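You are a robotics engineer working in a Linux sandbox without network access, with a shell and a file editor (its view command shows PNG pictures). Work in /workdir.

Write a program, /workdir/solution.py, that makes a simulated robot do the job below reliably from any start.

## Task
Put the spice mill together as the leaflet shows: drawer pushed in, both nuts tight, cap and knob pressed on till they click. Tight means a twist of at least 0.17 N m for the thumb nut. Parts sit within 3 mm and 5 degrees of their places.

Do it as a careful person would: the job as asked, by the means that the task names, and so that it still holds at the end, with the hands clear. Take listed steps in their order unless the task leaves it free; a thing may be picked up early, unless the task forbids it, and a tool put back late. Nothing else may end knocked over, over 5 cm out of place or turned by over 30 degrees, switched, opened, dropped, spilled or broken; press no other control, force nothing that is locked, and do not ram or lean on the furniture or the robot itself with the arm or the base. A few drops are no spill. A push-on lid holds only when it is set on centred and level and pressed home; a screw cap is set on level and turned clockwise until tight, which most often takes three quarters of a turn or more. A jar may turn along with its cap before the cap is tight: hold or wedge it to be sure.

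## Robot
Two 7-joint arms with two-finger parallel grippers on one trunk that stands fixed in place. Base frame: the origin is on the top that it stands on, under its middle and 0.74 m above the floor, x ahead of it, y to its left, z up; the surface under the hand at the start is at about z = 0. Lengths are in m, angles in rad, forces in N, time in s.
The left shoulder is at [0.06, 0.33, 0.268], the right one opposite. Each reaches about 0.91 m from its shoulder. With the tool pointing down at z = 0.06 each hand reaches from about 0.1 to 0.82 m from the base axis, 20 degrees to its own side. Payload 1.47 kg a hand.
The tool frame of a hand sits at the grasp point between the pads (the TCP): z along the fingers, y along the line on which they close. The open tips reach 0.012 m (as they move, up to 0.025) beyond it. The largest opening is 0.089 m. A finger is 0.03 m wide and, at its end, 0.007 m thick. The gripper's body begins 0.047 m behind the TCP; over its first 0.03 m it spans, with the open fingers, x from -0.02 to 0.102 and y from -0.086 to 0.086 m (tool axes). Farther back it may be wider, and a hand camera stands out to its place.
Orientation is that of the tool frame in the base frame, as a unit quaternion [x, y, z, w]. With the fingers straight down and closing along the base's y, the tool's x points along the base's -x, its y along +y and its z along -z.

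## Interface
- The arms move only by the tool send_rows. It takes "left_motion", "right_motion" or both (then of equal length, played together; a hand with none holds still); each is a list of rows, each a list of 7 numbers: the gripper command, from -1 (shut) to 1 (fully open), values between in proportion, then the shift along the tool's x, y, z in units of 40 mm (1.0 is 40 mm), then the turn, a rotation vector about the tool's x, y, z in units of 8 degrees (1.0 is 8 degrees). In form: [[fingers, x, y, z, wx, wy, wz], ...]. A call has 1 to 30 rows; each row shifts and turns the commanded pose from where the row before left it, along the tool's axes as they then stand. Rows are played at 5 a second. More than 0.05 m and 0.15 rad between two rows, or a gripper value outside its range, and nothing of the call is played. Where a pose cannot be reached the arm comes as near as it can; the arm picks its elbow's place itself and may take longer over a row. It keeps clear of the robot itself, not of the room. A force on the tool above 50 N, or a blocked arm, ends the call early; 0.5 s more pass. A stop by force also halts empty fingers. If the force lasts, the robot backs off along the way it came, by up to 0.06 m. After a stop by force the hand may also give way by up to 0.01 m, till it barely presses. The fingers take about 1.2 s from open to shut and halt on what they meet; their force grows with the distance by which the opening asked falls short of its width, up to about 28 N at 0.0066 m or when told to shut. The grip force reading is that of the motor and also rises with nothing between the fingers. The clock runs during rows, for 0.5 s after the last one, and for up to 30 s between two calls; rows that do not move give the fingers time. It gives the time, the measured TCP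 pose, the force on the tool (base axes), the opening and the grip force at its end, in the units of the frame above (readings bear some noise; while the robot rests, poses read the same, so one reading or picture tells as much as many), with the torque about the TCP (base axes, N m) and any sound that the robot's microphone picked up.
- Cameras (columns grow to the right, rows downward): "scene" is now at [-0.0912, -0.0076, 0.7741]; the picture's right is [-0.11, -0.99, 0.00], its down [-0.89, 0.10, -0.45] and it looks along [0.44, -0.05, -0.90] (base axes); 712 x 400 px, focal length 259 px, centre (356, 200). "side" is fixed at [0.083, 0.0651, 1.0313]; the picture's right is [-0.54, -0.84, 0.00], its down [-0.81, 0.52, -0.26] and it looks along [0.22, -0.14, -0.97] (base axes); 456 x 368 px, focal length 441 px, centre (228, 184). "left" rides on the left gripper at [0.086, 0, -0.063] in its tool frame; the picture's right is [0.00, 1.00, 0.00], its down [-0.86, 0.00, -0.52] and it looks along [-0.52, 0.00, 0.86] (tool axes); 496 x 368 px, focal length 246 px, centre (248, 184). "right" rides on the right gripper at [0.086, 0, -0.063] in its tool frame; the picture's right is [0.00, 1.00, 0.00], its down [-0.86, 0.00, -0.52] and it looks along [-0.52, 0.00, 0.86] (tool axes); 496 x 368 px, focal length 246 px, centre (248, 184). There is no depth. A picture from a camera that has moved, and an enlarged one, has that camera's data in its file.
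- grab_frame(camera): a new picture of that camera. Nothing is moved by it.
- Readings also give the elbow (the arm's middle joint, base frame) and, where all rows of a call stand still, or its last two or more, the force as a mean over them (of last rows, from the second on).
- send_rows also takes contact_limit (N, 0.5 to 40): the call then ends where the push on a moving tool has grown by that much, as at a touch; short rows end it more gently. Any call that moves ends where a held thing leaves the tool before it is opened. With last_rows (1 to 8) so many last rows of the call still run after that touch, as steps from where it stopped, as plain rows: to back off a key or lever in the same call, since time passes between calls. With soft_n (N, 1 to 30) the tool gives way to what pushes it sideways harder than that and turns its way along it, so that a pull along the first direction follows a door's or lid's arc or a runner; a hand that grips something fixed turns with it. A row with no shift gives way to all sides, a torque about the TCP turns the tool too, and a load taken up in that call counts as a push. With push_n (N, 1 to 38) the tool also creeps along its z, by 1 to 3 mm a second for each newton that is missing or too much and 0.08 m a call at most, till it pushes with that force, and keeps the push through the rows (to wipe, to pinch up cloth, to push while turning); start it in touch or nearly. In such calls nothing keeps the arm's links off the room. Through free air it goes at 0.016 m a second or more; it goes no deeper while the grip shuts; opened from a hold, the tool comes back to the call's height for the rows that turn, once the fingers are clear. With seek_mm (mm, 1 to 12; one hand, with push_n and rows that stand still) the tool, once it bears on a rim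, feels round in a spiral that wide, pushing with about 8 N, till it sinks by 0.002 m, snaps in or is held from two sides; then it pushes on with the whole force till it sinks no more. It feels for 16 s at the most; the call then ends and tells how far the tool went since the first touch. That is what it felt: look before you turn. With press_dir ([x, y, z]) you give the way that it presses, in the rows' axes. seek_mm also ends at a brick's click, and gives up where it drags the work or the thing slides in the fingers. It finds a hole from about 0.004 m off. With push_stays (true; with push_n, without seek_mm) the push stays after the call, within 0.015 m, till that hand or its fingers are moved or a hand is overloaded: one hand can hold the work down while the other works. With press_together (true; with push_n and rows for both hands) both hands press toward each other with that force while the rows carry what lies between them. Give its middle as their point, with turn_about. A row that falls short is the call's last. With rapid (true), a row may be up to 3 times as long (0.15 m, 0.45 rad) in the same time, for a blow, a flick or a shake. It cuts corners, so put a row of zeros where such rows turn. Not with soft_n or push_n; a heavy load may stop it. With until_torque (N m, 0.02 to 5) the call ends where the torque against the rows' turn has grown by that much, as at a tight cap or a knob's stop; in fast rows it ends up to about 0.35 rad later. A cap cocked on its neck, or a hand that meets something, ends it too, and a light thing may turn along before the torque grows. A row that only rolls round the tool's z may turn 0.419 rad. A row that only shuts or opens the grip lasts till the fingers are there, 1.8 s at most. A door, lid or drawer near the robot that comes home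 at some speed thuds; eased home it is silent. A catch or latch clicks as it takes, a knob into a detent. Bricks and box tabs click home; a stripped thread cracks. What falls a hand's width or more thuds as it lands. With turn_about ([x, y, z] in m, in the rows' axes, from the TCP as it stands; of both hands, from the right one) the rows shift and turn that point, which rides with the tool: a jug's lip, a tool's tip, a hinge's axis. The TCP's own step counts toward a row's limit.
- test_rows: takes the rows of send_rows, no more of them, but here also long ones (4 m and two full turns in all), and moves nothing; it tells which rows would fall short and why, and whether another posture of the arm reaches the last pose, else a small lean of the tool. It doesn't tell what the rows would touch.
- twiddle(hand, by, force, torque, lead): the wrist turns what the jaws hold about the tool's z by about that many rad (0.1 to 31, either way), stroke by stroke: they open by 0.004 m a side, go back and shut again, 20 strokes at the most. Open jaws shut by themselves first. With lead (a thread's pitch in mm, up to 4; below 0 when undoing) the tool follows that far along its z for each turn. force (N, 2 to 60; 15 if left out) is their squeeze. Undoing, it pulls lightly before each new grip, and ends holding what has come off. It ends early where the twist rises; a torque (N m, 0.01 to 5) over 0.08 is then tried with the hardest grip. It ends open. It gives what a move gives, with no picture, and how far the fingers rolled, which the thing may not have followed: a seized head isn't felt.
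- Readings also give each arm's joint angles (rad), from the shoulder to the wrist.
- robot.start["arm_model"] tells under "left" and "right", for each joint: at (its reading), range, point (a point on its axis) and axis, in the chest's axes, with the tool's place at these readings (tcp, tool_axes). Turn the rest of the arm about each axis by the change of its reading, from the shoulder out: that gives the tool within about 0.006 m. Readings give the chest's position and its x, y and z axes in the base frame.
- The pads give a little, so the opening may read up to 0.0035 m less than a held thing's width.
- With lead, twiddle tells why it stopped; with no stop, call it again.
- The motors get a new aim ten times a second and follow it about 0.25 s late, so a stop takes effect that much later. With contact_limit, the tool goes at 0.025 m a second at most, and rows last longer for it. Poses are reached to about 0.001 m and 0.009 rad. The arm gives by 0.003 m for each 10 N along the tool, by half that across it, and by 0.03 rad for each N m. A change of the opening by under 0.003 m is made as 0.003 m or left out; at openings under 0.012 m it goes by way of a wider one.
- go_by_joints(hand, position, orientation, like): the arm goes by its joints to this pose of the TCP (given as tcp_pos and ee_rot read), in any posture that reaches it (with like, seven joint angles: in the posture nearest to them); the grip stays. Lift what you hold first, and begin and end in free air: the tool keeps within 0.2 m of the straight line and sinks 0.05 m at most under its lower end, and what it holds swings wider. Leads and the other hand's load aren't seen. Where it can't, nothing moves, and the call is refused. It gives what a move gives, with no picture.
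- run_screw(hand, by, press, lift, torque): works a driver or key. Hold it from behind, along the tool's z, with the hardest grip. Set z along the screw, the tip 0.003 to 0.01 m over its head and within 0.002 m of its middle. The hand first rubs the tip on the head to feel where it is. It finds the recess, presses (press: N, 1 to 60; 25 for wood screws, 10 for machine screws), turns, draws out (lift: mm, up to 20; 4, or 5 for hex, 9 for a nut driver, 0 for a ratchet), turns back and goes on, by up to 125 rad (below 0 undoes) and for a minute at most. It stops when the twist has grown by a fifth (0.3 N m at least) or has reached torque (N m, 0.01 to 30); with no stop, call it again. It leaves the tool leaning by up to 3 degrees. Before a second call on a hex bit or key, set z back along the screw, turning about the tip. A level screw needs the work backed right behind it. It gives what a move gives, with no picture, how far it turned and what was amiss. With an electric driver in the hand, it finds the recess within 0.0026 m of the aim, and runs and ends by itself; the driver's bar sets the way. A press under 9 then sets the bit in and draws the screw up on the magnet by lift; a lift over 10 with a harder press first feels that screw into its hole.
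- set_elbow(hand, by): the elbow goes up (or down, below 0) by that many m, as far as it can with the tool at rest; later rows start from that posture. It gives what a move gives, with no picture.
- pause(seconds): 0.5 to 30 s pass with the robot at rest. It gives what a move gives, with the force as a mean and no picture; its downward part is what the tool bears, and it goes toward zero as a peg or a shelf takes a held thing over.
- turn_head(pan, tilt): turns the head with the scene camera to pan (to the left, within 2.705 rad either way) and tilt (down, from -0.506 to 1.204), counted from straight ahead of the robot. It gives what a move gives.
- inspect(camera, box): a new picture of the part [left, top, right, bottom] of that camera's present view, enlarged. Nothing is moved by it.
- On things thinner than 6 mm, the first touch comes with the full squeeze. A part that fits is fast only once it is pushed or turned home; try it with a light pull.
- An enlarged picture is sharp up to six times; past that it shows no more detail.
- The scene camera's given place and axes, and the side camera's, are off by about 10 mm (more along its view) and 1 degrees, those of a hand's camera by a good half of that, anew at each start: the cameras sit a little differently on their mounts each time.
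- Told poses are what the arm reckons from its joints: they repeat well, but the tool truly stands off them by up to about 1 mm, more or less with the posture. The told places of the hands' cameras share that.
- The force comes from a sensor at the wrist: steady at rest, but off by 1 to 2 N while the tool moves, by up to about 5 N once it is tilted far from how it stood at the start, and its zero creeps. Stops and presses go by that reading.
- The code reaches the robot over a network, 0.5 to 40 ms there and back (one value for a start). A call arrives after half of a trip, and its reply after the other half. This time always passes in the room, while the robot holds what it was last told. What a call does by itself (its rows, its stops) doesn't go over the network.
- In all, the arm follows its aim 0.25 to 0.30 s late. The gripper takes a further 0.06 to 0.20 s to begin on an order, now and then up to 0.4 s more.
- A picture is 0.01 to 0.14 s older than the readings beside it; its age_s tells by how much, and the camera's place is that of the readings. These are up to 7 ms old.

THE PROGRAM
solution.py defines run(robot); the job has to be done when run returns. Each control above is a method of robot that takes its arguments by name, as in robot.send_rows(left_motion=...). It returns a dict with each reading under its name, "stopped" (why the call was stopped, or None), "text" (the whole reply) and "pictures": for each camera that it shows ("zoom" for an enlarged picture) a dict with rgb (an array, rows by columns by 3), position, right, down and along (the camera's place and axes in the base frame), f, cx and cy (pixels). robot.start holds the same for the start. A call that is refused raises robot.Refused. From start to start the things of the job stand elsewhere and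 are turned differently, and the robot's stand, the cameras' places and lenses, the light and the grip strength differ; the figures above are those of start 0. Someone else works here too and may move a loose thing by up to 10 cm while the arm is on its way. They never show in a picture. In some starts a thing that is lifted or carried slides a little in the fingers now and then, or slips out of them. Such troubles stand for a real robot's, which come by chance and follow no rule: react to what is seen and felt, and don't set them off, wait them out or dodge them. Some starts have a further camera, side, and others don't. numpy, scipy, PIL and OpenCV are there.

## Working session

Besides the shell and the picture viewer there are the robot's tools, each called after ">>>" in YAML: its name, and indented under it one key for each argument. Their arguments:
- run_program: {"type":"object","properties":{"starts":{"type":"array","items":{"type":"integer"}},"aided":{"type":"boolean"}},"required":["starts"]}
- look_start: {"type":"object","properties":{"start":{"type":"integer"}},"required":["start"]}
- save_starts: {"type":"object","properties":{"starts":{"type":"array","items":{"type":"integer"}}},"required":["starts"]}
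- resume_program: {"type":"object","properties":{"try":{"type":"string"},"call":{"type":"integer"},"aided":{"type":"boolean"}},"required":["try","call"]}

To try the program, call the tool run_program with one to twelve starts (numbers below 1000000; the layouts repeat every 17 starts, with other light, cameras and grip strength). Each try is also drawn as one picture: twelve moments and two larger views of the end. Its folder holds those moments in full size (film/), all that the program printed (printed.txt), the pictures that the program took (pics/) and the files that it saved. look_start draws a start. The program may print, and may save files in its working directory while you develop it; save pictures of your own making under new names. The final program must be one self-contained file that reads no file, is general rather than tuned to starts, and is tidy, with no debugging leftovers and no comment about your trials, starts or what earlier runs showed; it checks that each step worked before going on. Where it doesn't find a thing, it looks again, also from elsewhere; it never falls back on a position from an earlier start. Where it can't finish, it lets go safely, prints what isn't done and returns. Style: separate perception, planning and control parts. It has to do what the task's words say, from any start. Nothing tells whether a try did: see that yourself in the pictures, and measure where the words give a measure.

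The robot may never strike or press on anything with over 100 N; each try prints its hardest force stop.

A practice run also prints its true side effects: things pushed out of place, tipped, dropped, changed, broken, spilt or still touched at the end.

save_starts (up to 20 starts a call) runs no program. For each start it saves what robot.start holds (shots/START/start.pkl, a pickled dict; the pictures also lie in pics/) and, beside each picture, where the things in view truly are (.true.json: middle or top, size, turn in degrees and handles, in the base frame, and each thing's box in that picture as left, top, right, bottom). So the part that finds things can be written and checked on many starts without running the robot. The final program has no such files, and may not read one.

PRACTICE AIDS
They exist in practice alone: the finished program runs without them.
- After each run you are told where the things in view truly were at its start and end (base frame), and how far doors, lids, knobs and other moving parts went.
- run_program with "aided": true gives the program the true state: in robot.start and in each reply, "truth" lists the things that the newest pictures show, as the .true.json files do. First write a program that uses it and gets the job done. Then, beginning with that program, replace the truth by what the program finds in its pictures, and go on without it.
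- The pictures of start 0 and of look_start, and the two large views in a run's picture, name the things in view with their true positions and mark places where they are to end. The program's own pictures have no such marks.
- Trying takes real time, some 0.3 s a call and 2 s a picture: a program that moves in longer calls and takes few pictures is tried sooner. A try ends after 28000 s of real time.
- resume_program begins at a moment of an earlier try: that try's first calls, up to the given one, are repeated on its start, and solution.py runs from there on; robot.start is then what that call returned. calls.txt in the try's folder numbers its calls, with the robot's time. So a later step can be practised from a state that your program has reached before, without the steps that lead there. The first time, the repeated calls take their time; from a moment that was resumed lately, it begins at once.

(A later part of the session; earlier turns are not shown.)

```bash
cd /workdir; cat src/e_survey.py dev/hooks.py dev/build.py
```

```text
# ======================================================================================
# Perception: the cameras' places, and the things of the job
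# ======================================================================================
SEARCH_ORDER = [HOPPER, DRAWER, RING, CRANK, SPINDLE, WHEEL, NUT, CAP, KNOB]
FIXED = [1e-6] * 6


def calibrate_on_fingers(camera, sightings):
    """Correct a hand's camera by pairs of its fingers and a view of them. Returns how well they then agree."""
    before, tries = dict(vars(camera)), []
    for fingers, view in [*sightings, (None, None)]:
        vars(camera).update(before)
        if fingers:
            aim_camera(view, [fingers], [])
        adjust([(f, [v], FIXED, 0.05 * MM) for f, v in sightings], [], 2 * MM if fingers else 6 * MM, [camera])
        tries.append((np.mean([agreement(f, [v], [], 0.25 * MM)[0] for f, v in sightings]), dict(vars(camera))))
        if tries[-1][0] > 0.8:
            break
    share, state = max(tries, key=lambda entry: entry[0])
    vars(camera).update(state)
    return share


def find_level(kind, views, others, spots=None, turns=None):
    """The best fit of a thing that stands level, or None."""
    spots = likely_spots(kind, views, others, 3) if spots is None else spots
    found = find(kind, spots, turns_of(kind, 0) if turns is None else turns, views, others, 4)
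    return found[0][1] if found and agreement(found[0][1], views, others, kind.radius / 40)[0] > 0.3 else None


def find_surroundings(board, views, others):
    """The rest on the board, and the leaflet, which faces the robot from behind the board."""
    rest = find_level(REST, views, others, board.pose(np.array([(-160, 60, 20), (160, -60, 20)]) * MM))
    spots = likely_spots(LEAFLET, views, others, 2, (board.pose.p[0], 0.8), (-0.35, 0.35))
    facing = np.array([turn(yaw * DEG * EZ) for yaw in range(-120, -59, 10)])
    return rest, find_level(LEAFLET, views, others, spots, facing)


def face_case(case, views, others):
    """Turn the fitted case round if its front is on the other side."""
    case.pose = max((case.pose.turned(angle * EZ) for angle in (0, np.pi)),
                    key=lambda pose: merit(Thing.of(case.kind, pose), views, others))


def part_turns(kind, thorough):
    return turns_of(kind, np.pi / 2 if kind is WHEEL else np.pi if kind.is_round or thorough else 0.4)


def find_part(kind, views, others, thorough=False, barred=()):
    """The best fit of a loose part anywhere on the table, or None."""
    spots = [spot for spot in likely_spots(kind, views, others, 12 if thorough else 5)
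             if all(norm((spot - other)[:2]) > kind.radius for other in barred)]
    found = find(kind, spots, part_turns(kind, thorough), views, others, 12 if thorough else 6)
    if not found:
        return None
    settle(found[0][1], views, others)
    return found[0][1]


def refit_part(thing, views, others):
    """Fit a loose part anew to close views of its spot, also as it would lie otherwise. Returns the agreement."""
    kind = thing.kind
    adjust([(thing, views, np.repeat([4 * MM, 0.2], 3), 0.5 * MM)], others, 4 * MM)
    share = agreement(thing, views, others)[0]
    if kind.is_round or share < 0.6:
        rivals = find(kind, [thing.pose(kind.lump)], part_turns(kind, share < 0.35), views, others, 4)
        thing.pose = max([(merit(thing, views, others), thing), *rivals], key=lambda entry: entry[0])[1].pose
    settle(thing, views, others)
    thing.pose = thing.pose.raised(max(0, np.percentile(ground(thing.cloud, others) - thing.cloud[:, 2], 99)))
    return agreement(thing, views, others)[0]


def doubt_about(thing, point, shifts, angles):
    """The covariance of a pose that is in doubt by shifts, and by turns about a point."""
    lever = np.eye(6)
    lever[:3, 3:] = cross(np.eye(3), thing.pose.p - point).T
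    return lever @ np.diag(np.square(np.r_[shifts, angles])) @ lever.T


def refit_load(thing, tool, view, others):
    """Fit a held part: as it was gripped, or as it has slid between the pads. Returns the agreement."""
    pads, tries = tool(0.017 * EZ), []
    axes = block_diag(tool.R, tool.R)
    for shift, angle, searched in ((0.6 * MM, 0.015, False), (3 * MM, 0.1, False), (6 * MM, 0.25, True)):
        trial = Thing.of(thing.kind, thing.pose)
        if searched:
            clues = clues_about(trial.corners, 20 * MM, thing.kind.radius / 25, [view], others, 1)
            trial.pose = climb([(trial, clues)], pads, np.repeat([shift, angle], 3)) * trial.pose
            trial.pose = trial.pose.shifted(tool.R[:, 1] * ((thing.pose(thing.pose.local(pads)) - trial.pose(thing.pose.local(pads))) @ tool.R[:, 1]))
        local = Thing(trial.mesh, tool.inverse() * trial.pose)
        doubt = doubt_about(local, tool.local(pads), [shift, 0.3 * shift, shift], [angle] * 3)
        adjust([(trial, [view], axes @ doubt @ axes.T, 0.05 * MM)], others, min(2 * shift, 4 * MM))
        tries.append((agreement(trial, [view], others, 0.3 * MM)[0] - 0.06 * len(tries), trial.pose))
        if tries[-1][0] > 0.7:
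            break
    share, thing.pose = max(tries, key=lambda entry: entry[0])
    return share


def sight_mill(scene, view, others):
    """The pose of the whole mill as one view shows it, and the agreement."""
    mill = scene.whole_mill()
    adjust([(mill, [view], level_doubt(2 * MM, 0.015), 0.1 * MM)], others, 4 * MM)
    return mill.pose, agreement(mill, [view], others)[0]
import builtins, pickle, time as _time, os as _os, traceback as _tb
_log=open("log.txt","w"); _S={'t':0,'n':0,'truth':{},'job':None,'k':0}
np.set_printoptions(precision=1,suppress=True,linewidth=200); cv2.setNumThreads(1)
def log(*a): builtins.print(f"[{_S['n']} {_S['t']:.0f}]",*a,file=_log,flush=True)
def print(*a): builtins.print(*a); log('PRINT',*a)
_K={'mill drawer':DRAWER,'cone spindle':SPINDLE,'burr ring':RING,'mill hopper':HOPPER,'thumb nut':NUT,'setting wheel':WHEEL,'mill crank':CRANK,'spindle cap':CAP,'crank knob':KNOB,'spice mill case':CASE,'spice mill board':CUTTING_BOARD,'spice mill leaflet':LEAFLET}
def _err(th):
    c=[t for t in _S['truth'].get(th.kind.name,[])]
    if not c: return ''
    t=min(c,key=lambda t:norm(th.middle-t['centre']))
    return f"ERR{(th.middle-t['centre'])*1000} tilt {th.pose.tilt/DEG:.1f}/{t['tilt']}"+(f" yaw {t['yaw']}" if th.kind is SPINDLE else '' if th.kind.is_round else f" dyaw {wrap(th.pose.yaw-t['yaw']*DEG,np.pi if th.kind in(HOPPER,CUTTING_BOARD) else 2*np.pi)/DEG:.1f}")
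def _draw(v,things,name):
    im=(255*np.clip(v.rgb.astype(np.float32)/255.,0,1)**.7).astype(np.uint8).copy()
    for t in things:
        P=t.pose(t.mesh.outline(t.pose.local(v.pose.p),300)[0])
        if len(P): 
            for p in np.clip(v.project(P[v.meets(P,[o for o in things if o is not t])[0]>-.0015]),-9999,9999): cv2.circle(im,(int(p[0]*16),int(p[1]*16)),12,(255,0,255),-1,cv2.LINE_AA,4)
    _S['k']+=1; cv2.imwrite(f"v{_S['n']:04d}_{_S['k']%10}_{name.replace(' ','')}.jpg",im[:,:,::-1])
def _wrap(owner,name,after):
    f=owner[name] if isinstance(owner,dict) else getattr(owner,name)
    def g(*a,**k):
        t0=_time.process_time(); r=f(*a,**k); after(r,_time.process_time()-t0,*a,**k); return r
    owner.__setitem__(name,g) if isinstance(owner,dict) else setattr(owner,name,g)
def _call(r,dt,rig,control,**k):
    _S['n']+=1; _S['t']=r.get('time',_S['t']); new={}
    for t in r.get('truth') or []:
        if t['name'] in _K: new.setdefault(_K[t['name']].name,[]).append(t)
    _S['truth'].update(new)
    if r.get('heard'): log('  HEARD',r['heard'])
    if r.get('stopped') and 'force on the tool changed' not in r['stopped']: log('  STOP',r['stopped'][:150])
_wrap(Rig,'call',_call)
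G=globals()
def _dump(name,*obj): pickle.dump(_pack(obj),open(f"d{_S['n']:04d}_{name}.pkl",'wb'))
def _pack(o):
    if isinstance(o,Kind): return ('K',o.name)
    if isinstance(o,Pose): return ('P',o.p,o.R)
    if isinstance(o,Thing): return ('T',o.kind.name if o.kind and o.kind.name in _KN else (o.mesh.points,o.mesh.faces,o.mesh.materials),o.pose.p,o.pose.R)
    if isinstance(o,View): return ('V',vars(o.camera).copy(),_pack(o.told),o.focal,o.centre,cv2.imencode('.png',o.rgb)[1],_pack(o.body[:1]))
    if isinstance(o,(list,tuple)): return ['L']+[_pack(x) for x in o]
    return o
_KN={k.name:k for k in [*_K.values(),REST]}
def _unpack(o):
    if isinstance(o,list): return [_unpack(x) for x in o[1:]]
    if isinstance(o,tuple):
        if o[0]=='K': return _KN[o[1]]
        if o[0]=='P': return Pose(*o[1:])
        if o[0]=='T': return Thing.of(_KN[o[1]],Pose(*o[2:])) if isinstance(o[1],str) else Thing(Mesh(o[1]),Pose(*o[2:]))
        if o[0]=='V': c=Camera(0,0); vars(c).update(o[1]); return View(c,_unpack(o[2]),o[3],o[4],cv2.imdecode(o[5],1),_unpack(o[6]))
    return o
def _show(tag,th,views,others,r,dt,extra=''):
    log(f'  {tag} {th.kind.name} {r:.2f} at {th.middle*1000}',_err(th),extra,f'{dt:.1f}s')
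    for v in views: _draw(v,[th],tag+th.kind.name)
_wrap(G,'calibrate_on_fingers',lambda r,dt,cam,s:(log(f'  fingers {r:.2f}',cam.correction*1000,f'{dt:.1f}s'),[_draw(v,[f],'fingers') for f,v in s]))
_rp=refit_part
def refit_part(th,views,others):
    t0=_time.process_time(); _dump('part',th,views,others); r=_rp(th,views,others); _show('examine',th,views,others,r,_time.process_time()-t0,f'merit {merit(th,views,others):.0f}'); return r
_rl=refit_load
def refit_load(th,tool,view,others):
    t0=_time.process_time(); _dump('load',th,tool,view,others); b=tool.inverse()*th.pose; m=b(th.mesh.middle); r=_rl(th,tool,view,others); a=tool.inverse()*th.pose
    _show('load',th,[view],others,r,_time.process_time()-t0,f'moved {(a(th.mesh.middle)-m)*1000} {b.step_to(a)[3:]/DEG}'); return r
def _sm(r,dt,scene,view,others):
    log(f'  mill {r[1]:.2f} moved',scene.case.pose.step_to(r[0])[[0,1,5]]*[1000,1000,1/DEG],_err(Thing.of(CASE,r[0])),f'{dt:.1f}s'); m=scene.whole_mill(); m.pose=r[0]; _draw(view,[m],'mill')
_wrap(G,'sight_mill',_sm)
_wrap(G,'find_part',lambda r,dt,kind,views,others,*a:log('  find',kind.name,*((f'{agreement(r,views,others)[0]:.2f} at',r.middle*1000,_err(r)) if r else ['NONE']),f'{dt:.1f}s'))
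_wrap(Hand,'look',lambda r,dt,*a:_S.setdefault('views',[]).append(r) or _S['views'].__delitem__(slice(0,-2)))
_cf=Lookout.confirm
def _confirm(self,hand,th):
    m=th.middle
    try: _cf(self,hand,th)
    finally: v=_S['views'][-1:]; a=agreement(th,v,self.scene.things); _show('confirm',th,v,[],a[0],0,f'len {a[1]*1000:.0f} moved {(th.middle-m)*1000}')
Lookout.confirm=_confirm
def _im(r,dt,self,*parts):
    for th in parts: log(f'  inspect {th.kind.name} {r:.2f} case-frame',self.scene.case.pose.local(th.pose.p)*1000,_err(th))
    for v in _S['views']: _draw(v,parts,'inspect')
_wrap(Lookout,'inspect_mill',_im)
def _st(s): return f"{s.side[0]} t{180-s.tool.tilt/DEG:.0f} az{s.tool.yaw/DEG:.0f} o{(s.opening or 0)*1000:.0f} {s.tool.p*1000}"+(f' roll{s.roll:.1f}' if hasattr(s,'roll') else '')
def _tr(tag): return lambda r,dt,self,th,*a:log(' ',tag,th.kind.name,f'w{r.grasp.width*1000:.0f} take({_st(r.take)}) leave({_st(r.leave)}) c{r.cost:.1f}' if r else None,f'{dt:.1f}s')
_wrap(Planner,'mounting',_tr('mounting')); _wrap(Planner,'shifting',_tr('shifting'))
for _n in('screwing','pinching','gripping','pushing','turning_case'): _wrap(Planner,_n,(lambda n:lambda r,dt,*a,**k:log(' ',n,r and _st(r),f'{dt:.1f}s'))(_n))
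_fe=Hand.feel
def _feel(self,target,*a,**k):
    f0=self.force; r=_fe(self,target,*a,**k)
    if r or norm(self.pose.p-target.p)>.001: log('    feel',a,'touch' if r else 'free','off',(self.pose.p-target.p)*1000,'dF',self.force-f0)
    return r
Hand.feel=_feel
_wrap(Hand,'set_opening',lambda r,dt,h,o:o==0 and log(f'    shut {h.opening*1000:.1f}',*[t['yaw'] for t in _S['truth'].get('spindle',[]) if h.opening<.011]))
_wrap(Hand,'roll',lambda r,dt,h,a,*x,**k:(k or x) and log(f'    roll {a:.2f} Mz {h.torque[2]:.3f} F',h.force,f'z {h.pose.p[2]*1000:.1f}'))
_at=Job.attempt
def _attempt(self,name,*a):
    if _S.get('skip'):
        if name!=_S['skip']: return True
        _S['skip']=None
    sc=self.scene; log('STEP',name,f'cpu {_time.process_time():.0f}')
    pickle.dump(dict(name=name,n=_S['n'],start={k:v for k,v in _S['start'].items() if k!='truth'},scene=_pack([sc.fixed[3:],sc.mill,sc.loose]),head=vars(self.rig.head),sounds=self.rig.sounds,busy=self.planner.busy,hands={s:(vars(h.camera),_pack(h.aim),h.asked) for s,h in self.rig.hands.items()}),open(f"state{_S['n']:04d}.pkl",'wb'))
    if name==CONFIG.get('stop'): raise SystemExit
    r=_at(self,name,*a)
    if name.startswith('look') and r:
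        for t in sc.fixed[3:]+sc.mill: log('  ',t.kind.name,t.pose.p*1000,_err(t))
    return r
Job.attempt=_attempt
def run(robot):
    start=robot.start; st=None
    if start['time']>0:
        st=pickle.load(open(CONFIG['resume'],'rb'))
        class Proxy:
            def __getattr__(s,n): return st['start'] if n=='start' else getattr(robot,n)
        _S.update(start=st['start'],n=st['n'],skip=st['name']); job=Job(Proxy()); sc=job.scene
        f,sc.mill,sc.loose=_unpack(st['scene']); sc.fixed+=f; vars(job.rig.head).update(st['head']); job.rig.sounds=st['sounds']; job.planner.busy=st['busy']
        for s,h in job.rig.hands.items(): c,a,h.asked=st['hands'][s]; vars(h.camera).update(c); h.aim=_unpack(a); h.read(start)
    else: _S['start']=start; job=Job(robot)
    try: (G[CONFIG['main']](job) if 'main' in CONFIG else job.run())
    except SystemExit: pass
    except Exception: log(_tb.format_exc()); raise
    log('END',f'cpu {_time.process_time():.0f}')
"""build.py [final] [key=value ...] [+extra.py]"""
import glob,sys
src='\n\n\n'.join('\n'.join(l for l in open(f).read().rstrip('\n').split('\n') if not l.endswith('# DEV')) for f in sorted(glob.glob('/workdir/src/*.py')))+'\n'
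if 'final' not in sys.argv:
    src='import os\nos.environ["OPENBLAS_NUM_THREADS"]="1"\n'+src+'CONFIG='+repr(dict(a.split('=',1) for a in sys.argv[1:] if '=' in a))+'\n'+open('/workdir/dev/hooks.py').read()+''.join(open('/workdir/dev/'+a[1:]).read() for a in sys.argv if a[0]=='+')
compile(src,'solution.py','exec'); open('/workdir/solution.py','w').write(src); print(src.count('\n'),'lines')
```

>>> run_program:
  starts: [0]
  aided: true

```text
start 0: the program ran to its end; ended at 393 s after 213 calls; force stops 0; side effects: none; picture: runs/025_start0/film.png
truly, at the start (base frame, m): spice mill case middle [0.38, -0.03, 0.058], turned -90.0 degrees; mill drawer middle [0.207, -0.291, 0.033], turned 63.0 degrees; cone spindle middle [0.426, 0.122, 0.067], turned 7.0 degrees; burr ring middle [0.381, 0.277, 0.025], turned 158.0 degrees; mill hopper middle [0.225, 0.194, 0.038], turned -156.0 degrees; setting wheel middle [0.468, -0.154, 0.016], turned 110.0 degrees; mill crank middle [0.411, -0.314, 0.025], turned 159.0 degrees; thumb nut middle [0.287, -0.059, 0.023], turned -139.0 degrees; thumb nut middle [0.256, -0.156, 0.023], turned -143.0 degrees; spindle cap middle [0.165, 0.042, 0.01], turned 95.0 degrees; crank knob middle [0.204, -0.101, 0.032], turned -69.0 degrees; spice mill leaflet middle [0.609, -0.01, 0.133], turned -88.0 degrees; spice mill board middle [0.33, -0.03, 0.011], turned -90.0 degrees
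truly, at the end (base frame, m): spice mill case middle [0.38, -0.03, 0.058], turned -90.0 degrees; mill drawer middle [0.312, -0.03, 0.042], turned -90.0 degrees; cone spindle middle [0.426, 0.122, 0.067], turned 7.0 degrees; burr ring middle [0.381, 0.277, 0.025], turned 159.0 degrees; mill hopper middle [0.225, 0.194, 0.038], turned -156.0 degrees; setting wheel middle [0.468, -0.154, 0.016], turned 110.0 degrees; mill crank middle [0.411, -0.314, 0.025], turned 159.0 degrees; thumb nut middle [0.16, -0.031, 0.011], turned -50.0 degrees; thumb nut middle [0.256, -0.156, 0.023], turned -143.0 degrees; spindle cap middle [0.165, 0.042, 0.01], turned 95.0 degrees; crank knob middle [0.204, -0.101, 0.032], turned -68.0 degrees
Trying to push the drawer home: the drawer is not home.
Trying to push the drawer home: the drawer is not home.
Trying to push the drawer home: the drawer is not home.
Trying to push the drawer home: the drawer is not home.
Trying to push the drawer home: the drawer is not home.
Trying to push the drawer home: the drawer is not home.
Trying to push the drawer home: the drawer is not home.
Not done: push the drawer home; put the spindle in; put the burr ring in; put the hopper on; start the first nut; tighten the first nut; start the second nut; tighten the second nut; put the setting wheel on; put the crank on; put the cap on; press the cap till it clicks; put the knob on; press the knob till it clicks
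```

```bash
cd /workdir/runs/025_start0; cat log.txt | cut -c1-220; ls | head -80
```

```text
[0 0] STEP look the table over cpu 1
[29 27]   fingers 0.77 [ -1.2  -3.8   0.6   8.5  -7.2 -12.1] 1.3s
[37 39]   fingers 0.72 [-1.3  4.7 -8.6 -2.6  3.6  5.7] 1.1s
[44 48]   fingers 0.73 [-1.4  4.8 -8.3 -1.1  3.7  4.5] 1.0s
[57 74]   find hopper 0.78 at [225.  194.1  37.7] ERR[ 0.   0.1 -0.3] tilt 0.0/0 dyaw -0.1 3.3s
[57 74]   find drawer 0.79 at [ 207.5 -290.7   32.9] ERR[ 0.5  0.3 -0.1] tilt 0.0/0 dyaw -0.4 2.1s
[57 74]   find burr ring 0.85 at [381.  277.4  24.3] ERR[ 0.   0.4 -0.7] tilt 0.0/0 1.9s
[57 74]   find crank 0.87 at [ 411.  -313.7   24.7] ERR[-0.   0.3 -0.3] tilt 0.0/0 dyaw 0.5 3.2s
[57 74]   find spindle 0.78 at [426.  122.4  66.6] ERR[-0.   0.4 -0.4] tilt 0.2/0 yaw 7.0 5.9s
[57 74]   find setting wheel 0.81 at [ 468.2 -153.8   15.9] ERR[ 0.2  0.2 -0.1] tilt 0.0/0 1.1s
[57 74]   find thumb nut 0.80 at [ 256.3 -155.9   22.9] ERR[ 0.3  0.1 -0.1] tilt 0.0/0 2.1s
[57 74]   find thumb nut 0.82 at [287.3 -58.9  22.9] ERR[ 0.3  0.1 -0.1] tilt 0.0/0 1.9s
[57 74]   find cap 0.83 at [165.4  41.4   9.4] ERR[ 0.4 -0.6 -0.6] tilt 89.8/90 1.7s
[57 74]   find knob 0.78 at [ 204.2 -100.9   31.9] ERR[ 0.2  0.1 -0.1] tilt 0.0/0 3.3s
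[57 74]    board [330.4 -29.9  -0.1] ERR[ 0.4  0.1 -4.3] tilt 0.0/0 dyaw 0.1
[57 74]    rest [390.  130.2  12. ] 
[57 74]    leaflet [512.8 -13.1  -0. ] ERR[ 0.2  0.2 -0.5] tilt 0.0/0 dyaw -0.1
[57 74]    case [380.1 -29.9  12.1] ERR[ 0.1  0.1 -0.4] tilt 0.0/0 dyaw 0.1
[57 74] STEP turn the case to face the robot cpu 40
[57 74]   pinching r t90 az15 o66 [ 382.7 -121.5  172.6] 0.4s
[57 74] STEP put the drawer in cpu 41
[63 108]   examine drawer 0.68 at [ 207.1 -290.5   32.9] ERR[ 0.1  0.5 -0.1] tilt 0.0/0 dyaw -0.1 merit 32 0.7s
[63 108]   mounting drawer w80 take(l t15 az-27 o89 [ 217.3 -295.7   57.7]) leave(l t15 az-180 o89 [301.7 -30.   68.9]) c2.3 2.8s
[70 122]   examine thumb nut 0.82 at [287.4 -59.3  23.7] ERR[ 0.4 -0.3  0.7] tilt 0.6/0 merit 28 0.7s
[70 122]   shifting thumb nut w23 take(l t1 az-180 o39 [287.2 -59.5  46.4]) leave(l t0 az-90 o39 [160.  -30.   33.7]) c0.9 3.2s
[75 132]   confirm thumb nut 0.82 at [287.1 -59.3  23.7] ERR[ 0.1 -0.3  0.7] tilt 0.6/0 len 136 moved [-0.3 -0.1 -0. ] 0.0s
[78 139]     shut 23.5
[83 150]     feel (3, 0.003) touch off [-0.3  0.3  0.9] dF [ 0.  -0.3  0.5]
[91 165]   confirm drawer 0.65 at [ 207.2 -290.4   32.9] ERR[ 0.2  0.6 -0.1] tilt 0.0/0 dyaw -0.4 len 921 moved [ 0.1  0.1 -0. ] 0.0s
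[94 172]     shut 80.0
[101 183]   load drawer 0.61 at [251.1 -30.2  83.4] ERR[ 1.1 -0.2 -0.6] tilt 0.3/0 dyaw 0.3 moved [-0.9 -0.5  0.9] [-0.2  0.2  0. ] 0.2s
[103 185]   mill 0.78 moved [-2.4 -0.3  0.9] ERR[-2.3 -0.2 -0.4] tilt 0.0/0 dyaw 0.9 0.0s
[109 198] STEP push the drawer home cpu 50
[109 198]   pushing l t0 az1 o0 [277.1 -31.9  52.8] 0.0s
[112 206]     shut 0.0 7.0
[114 213]     feel (6, 0.003) touch off [-40.7  -1.   -0.2] dF [-1.4  0.8  0. ]
[115 214]     feel (6, 0.003) touch off [-40.6  -0.9  -0.2] dF [-0.2 -0.2  0.1]
[116 215]     feel (6, 0.003) touch off [-40.5  -0.7  -0.3] dF [0.  0.2 0.3]
[116 215]     shut 0.0 7.0
[124 228]   mill 0.72 moved [ 2.6  1.  -0.8] ERR[ 0.3  0.7 -0.4] tilt 0.0/0 dyaw 0.1 0.0s
[124 228]   mill 0.69 moved [-0.5 -0.3 -0.2] ERR[-0.2  0.4 -0.4] tilt 0.0/0 dyaw -0.1 0.0s
[124 228]   inspect drawer 0.52 case-frame [   1.3 -100.1    9.5] ERR[ 3.1 -0.1  0.4] tilt 1.2/10 dyaw -1.8
[124 228] PRINT Trying to push the drawer home: the drawer is not home.
[124 228]   pushing l t0 az0 o0 [279.7 -29.5  52.8] 0.0s
[124 228]     shut 0.0 7.0
[125 230]     shut 0.0 7.0
[127 236]     feel (6, 0.003) touch off [-43.4  -0.   -0.6] dF [-0.7  0.3  0.2]
[128 238]     feel (6, 0.003) touch off [-42.9   0.6  -0.5] dF [-0.2 -0.1  0.4]
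[129 239]     feel (6, 0.003) touch off [-42.6   0.3  -0. ] dF [ 0.1 -0.2 -0.4]
[129 239]     shut 0.0 7.0
[138 253]   mill 0.74 moved [ 0.3 -0.6  0. ] ERR[ 0.5  0.1 -0.4] tilt 0.0/0 dyaw 0.1 0.0s
[138 253]   mill 0.81 moved [-0.3 -0.8  0. ] ERR[ 0.2 -0.6 -0.4] tilt 0.0/0 dyaw 0.1 0.0s
[138 253]   inspect drawer 0.49 case-frame [   0.9 -101.2    9.6] ERR[ 0.9 -0.1  1.1] tilt 1.4/9 dyaw -0.3
[138 253] PRINT Trying to push the drawer home: the drawer is not home.
[138 253]   pushing r t0 az0 o0 [279.9 -30.1  52.8] 0.0s
[141 258]     shut 0.0 7.0
[143 265]     feel (6, 0.003) touch off [-43.1   0.1   0.1] dF [-1.2  0.4  0.5]
[144 266]     feel (6, 0.003) touch off [-43.1   0.1  -0. ] dF [ 0.1 -0.1 -0.2]
[145 267]     feel (6, 0.003) touch off [-43.1   0.2  -0.3] dF [-0.6  0.  -0.2]
[145 267]     shut 0.0 7.0
[154 281]   mill 0.85 moved [0.9 0.  0.2] ERR[ 1.5  0.1 -0.4] tilt 0.0/0 dyaw 0.3 0.0s
[154 281]   mill 0.73 moved [-1.3 -0.  -0.3] ERR[ 0.1  0.1 -0.4] tilt 0.0/0 dyaw -0.0 0.0s
[154 281]   inspect drawer 0.53 case-frame [   0.2 -101.     8.6] ERR[1.6 0.1 0.7] tilt 2.0/9 dyaw -0.4
[154 281] PRINT Trying to push the drawer home: the drawer is not home.
[154 281]   pushing l t0 az0 o0 [280.9 -30.3  52.8] 0.0s
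[154 281]     shut 0.0 7.0
[155 284]     shut 0.0 7.0
[157 291]     feel (6, 0.003) touch off [-43.8  -0.3  -0.2] dF [-0.7  0.2  0.5]
[158 292]     feel (6, 0.003) touch off [-43.7  -0.2  -0.3] dF [-0.1  0.2 -0.2]
[159 293]     feel (6, 0.003) touch off [-43.6  -0.1  -0.4] dF [-0.1 -0.2  0.2]
[159 293]     shut 0.0 7.0
[168 308]   mill 0.76 moved [-1.1  0.2 -0.2] ERR[ 0.4  0.4 -0.4] tilt 0.0/0 dyaw 0.1 0.0s
[168 308]   mill 0.78 moved [-0.1 -0.8  0.1] ERR[ 0.3 -0.5 -0.4] tilt 0.0/0 dyaw 0.2 0.0s
[168 308]   inspect drawer 0.52 case-frame [  -0.1 -100.6    8.6] ERR[0.8 0.2 1. ] tilt 2.5/9 dyaw 0.3
[168 308] PRINT Trying to push the drawer home: the drawer is not home.
[168 308]   pushing r t0 az0 o0 [279.8 -29.8  52.8] 0.0s
[168 308]     shut 0.0 7.0
[169 310]     shut 0.0 7.0
[171 317]     feel (6, 0.003) touch off [-42.6  -0.3  -0.2] dF [-1.1  0.3  0.1]
[172 318]     feel (6, 0.003) touch off [-42.5  -0.3  -0.3] dF [-0.1 -0.1  0.1]
[173 319]     feel (6, 0.003) touch off [-42.5  -0.2  -0.5] dF [-0.1  0.2 -0.1]
[173 319]     shut 0.0 7.0
[182 333]   mill 0.85 moved [ 1.  -0.2  0.2] ERR[ 1.4  0.2 -0.4] tilt 0.0/0 dyaw 0.3 0.0s
[182 333]   mill 0.73 moved [-1.1  0.1 -0.4] ERR[ 0.3  0.3 -0.4] tilt 0.0/0 dyaw -0.1 0.0s
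[182 333]   inspect drawer 0.51 case-frame [   0.1 -100.8    8.3] ERR[ 0.9 -0.1  0.2] tilt 1.5/9 dyaw 0.8
[182 333] PRINT Trying to push the drawer home: the drawer is not home.
[182 333]   pushing l t0 az0 o0 [280.8 -30.4  52.8] 0.0s
[182 333]     shut 0.0 7.0
[183 336]     shut 0.0 7.0
[185 342]     feel (6, 0.003) touch off [-43.1   0.   -0.6] dF [-0.8  0.2  0.5]
[186 344]     feel (6, 0.003) touch off [-43.1   0.   -0.6] dF [-0.5  0.   0.4]
[187 345]     feel (6, 0.003) touch off [-43.    0.   -0.5] dF [ 0.  -0.3 -0.3]
[187 345]     shut 0.0 7.0
[196 360]   mill 0.75 moved [-0.9  0.3 -0.2] ERR[ 0.5  0.5 -0.4] tilt 0.0/0 dyaw 0.1 0.0s
[196 360]   mill 0.80 moved [-0.2 -0.8 -0. ] ERR[ 0.3 -0.3 -0.4] tilt 0.0/0 dyaw 0.1 0.0s
[196 360]   inspect drawer 0.49 case-frame [  -0.5 -100.7    9. ] ERR[0.1 0.4 0.9] tilt 1.7/9 dyaw -0.2
[196 360] PRINT Trying to push the drawer home: the drawer is not home.
[196 360]   pushing r t0 az0 o0 [279.9 -29.8  52.8] 0.0s
[196 360]     shut 0.0 7.0
[197 362]     shut 0.0 7.0
[199 369]     feel (6, 0.003) touch off [-42.5  -0.1  -0.2] dF [-1.1  0.1  0.3]
[200 370]     feel (6, 0.003) touch off [-42.5  -0.   -0.4] dF [ 0.4 -0.4 -0.1]
[201 371]     feel (6, 0.003) touch off [-42.5  -0.3  -0.3] dF [-0.2  0.2  0. ]
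[201 371]     shut 0.0 7.0
[210 386]   mill 0.85 moved [ 1.2 -0.2  0.2] ERR[ 1.7  0.3 -0.4] tilt 0.0/0 dyaw 0.3 0.0s
[210 386]   mill 0.73 moved [-1.7  0.2 -0.1] ERR[ 0.   0.4 -0.4] tilt 0.0/0 dyaw 0.2 0.0s
[210 386]   inspect drawer 0.50 case-frame [  -0.4 -100.3    7.6] ERR[ 1.6  0.3 -0.3] tilt 1.9/9 dyaw 0.6
[210 386] PRINT Trying to push the drawer home: the drawer is not home.
[213 393] PRINT Not done: push the drawer home; put the spindle in; put the burr ring in; put the hopper on; start the first nut; tighten the first nut; start the second nut; tighten the second nut; put the setting wheel
[213 393] END cpu 55
calls.txt
d0063_part.pkl
d0070_part.pkl
d0101_load.pkl
film
film.png
log.txt
pics
printed.txt
solution.py
state0000.pkl
state0057.pkl
state0109.pkl
v0029_1_fingers.jpg
v0029_2_fingers.jpg
v0037_3_fingers.jpg
v0037_4_fingers.jpg
v0044_5_fingers.jpg
v0044_6_fingers.jpg
v0063_7_examinedrawer.jpg
v0063_8_examinedrawer.jpg
v0070_0_examinethumbnut.jpg
v0070_9_examinethumbnut.jpg
v0075_1_confirmthumbnut.jpg
v0091_2_confirmdrawer.jpg
v0101_3_loaddrawer.jpg
v0103_4_mill.jpg
v0124_5_mill.jpg
v0124_6_mill.jpg
v0124_7_inspect.jpg
v0124_8_inspect.jpg
v0138_0_mill.jpg
v0138_1_inspect.jpg
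v0138_2_inspect.jpg
v0138_9_mill.jpg
v0154_3_mill.jpg
v0154_4_mill.jpg
v0154_5_inspect.jpg
v0154_6_inspect.jpg
v0168_0_inspect.jpg
v0168_7_mill.jpg
v0168_8_mill.jpg
v0168_9_inspect.jpg
v0182_1_mill.jpg
v0182_2_mill.jpg
v0182_3_inspect.jpg
v0182_4_inspect.jpg
v0196_5_mill.jpg
v0196_6_mill.jpg
v0196_7_inspect.jpg
v0196_8_inspect.jpg
v0210_0_mill.jpg
v0210_1_inspect.jpg
v0210_2_inspect.jpg
v0210_9_mill.jpg
```

View /workdir/runs/025_start0/film.png

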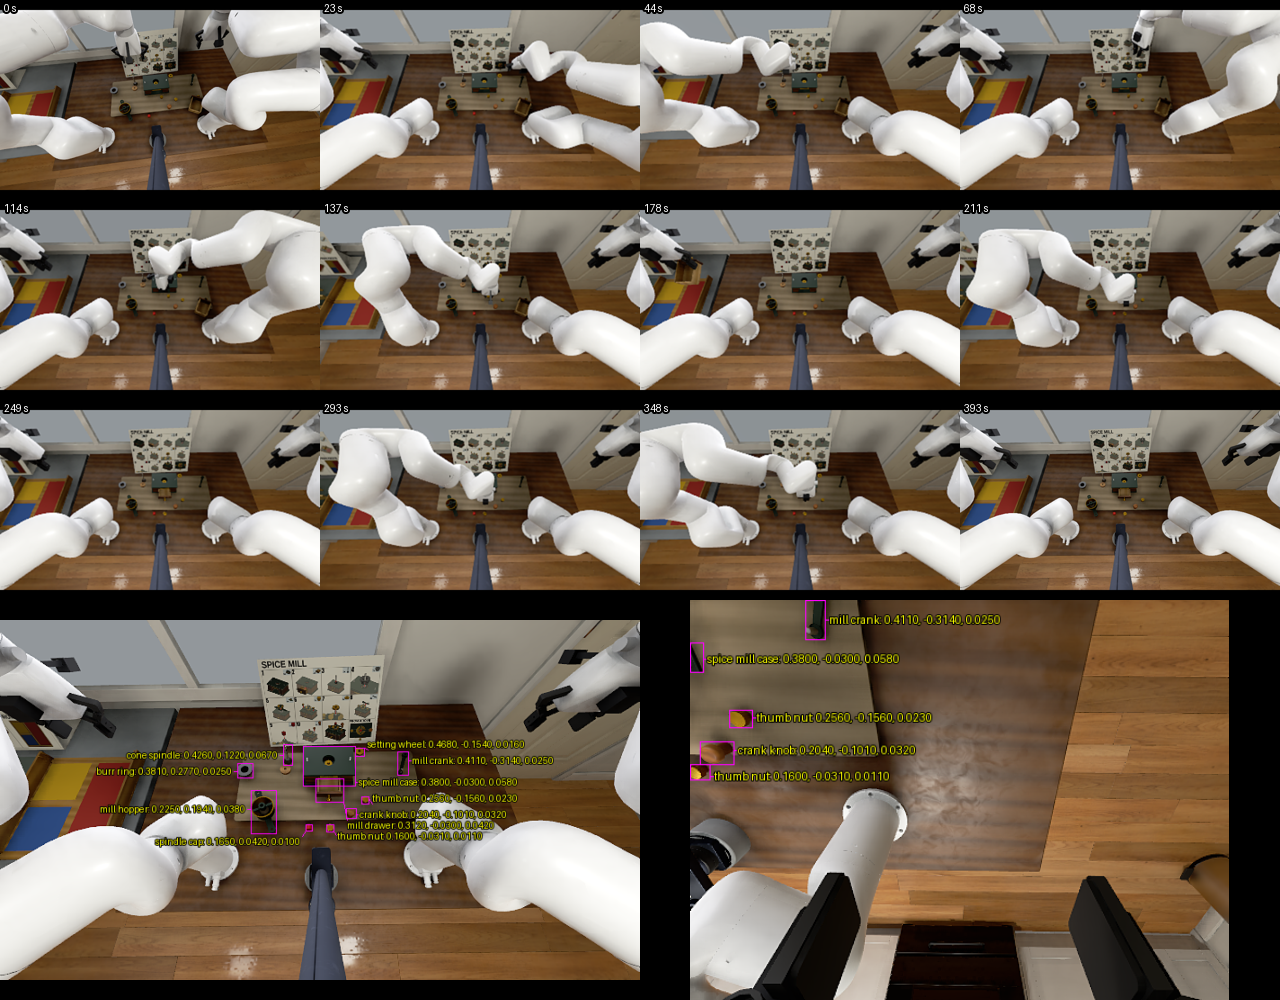

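```bash
cd /workdir/runs/025_start0; cat ../../dev/mont.py; cat ../../dev/common.py | head -40; sed -n 95,125p calls.txt | cut -c1-200
```

```text
import sys
from PIL import Image, ImageDraw
def mont(files,out,cols=3,w=520):
    ims=[Image.open(f).convert('RGB') for f in files]
    ims=[i.resize((w,int(i.height*w/i.width)),Image.LANCZOS) for i in ims]
    h=max(i.height for i in ims); rows=(len(ims)+cols-1)//cols
    M=Image.new('RGB',(cols*w,rows*h))
    for k,i in enumerate(ims):
        M.paste(i,((k%cols)*w,(k//cols)*h)); ImageDraw.Draw(M).text(((k%cols)*w+3,(k//cols)*h+3),'/'.join(files[k].split('/')[-3::2]),fill=(255,255,0))
    M.save(out)
if __name__=='__main__':
    mont(sys.argv[4:],sys.argv[1],int(sys.argv[2]),int(sys.argv[3]))
import sys, json, pickle, glob, time, os
import numpy as np, cv2
from scipy.spatial.transform import Rotation
np.set_printoptions(precision=3,suppress=True,linewidth=170)
def load(*names):
    for n in names: exec(compile(open('/workdir/src/'+n).read(),n,'exec'),globals())
def pic(path):
    d=json.load(open(path.replace('.png','.json')))
    d={k:(np.array(v) if isinstance(v,list) else v) for k,v in d.items()}
    d['rgb']=cv2.imread(path)[:,:,::-1].copy(); return d
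def sheet(ims,out,cols=3,w=520):
    ims=[cv2.resize(i,(w,int(i.shape[0]*w/i.shape[1])),interpolation=cv2.INTER_AREA if i.shape[1]>w else cv2.INTER_CUBIC) for i in ims]
    h=max(i.shape[0] for i in ims); rows=(len(ims)+cols-1)//cols
    M=np.zeros((rows*h,cols*w,3),np.uint8)
    for k,i in enumerate(ims): M[(k//cols)*h:(k//cols)*h+i.shape[0],(k%cols)*w:(k%cols+1)*w]=i
    cv2.imwrite(out,M[:,:,::-1])
def ds(l): return pickle.load(open(glob.glob(f'/workdir/runs/02[34]_start{34+l}/data.pkl')[0],'rb'))
def mos(z): return np.vstack([np.hstack([t['rgb'] for t in row]) for row in z])
95 173.0 s send_rows
96 174.2 s send_rows
97 177.5 s go_by_joints
98 180.6 s go_by_joints
99 182.4 s send_rows
100 183.4 s pause
101 183.4 s inspect
102 184.7 s pause
103 184.7 s inspect
104 187.0 s send_rows
105 193.6 s send_rows
106 194.6 s send_rows
107 195.6 s send_rows
108 196.9 s send_rows
109 198.3 s send_rows
110 200.2 s send_rows
111 204.3 s go_by_joints
112 206.3 s send_rows
113 211.1 s send_rows
114 213.0 s send_rows
115 214.2 s send_rows
116 215.3 s send_rows
117 216.3 s send_rows
118 218.3 s send_rows
119 222.5 s go_by_joints
120 223.6 s pause
121 223.6 s inspect
122 227.3 s go_by_joints
123 228.3 s pause
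124 228.3 s inspect
125 229.9 s go_by_joints
```

```bash
cd /workdir/runs/025_start0; python3 ../../dev/mont.py /tmp/m.jpg 3 480 v0101_3_loaddrawer.jpg v0103_4_mill.jpg v0124_7_inspect.jpg v0124_8_inspect.jpg v0154_5_inspect.jpg v0154_6_inspect.jpg
```

```text
(no output)
```

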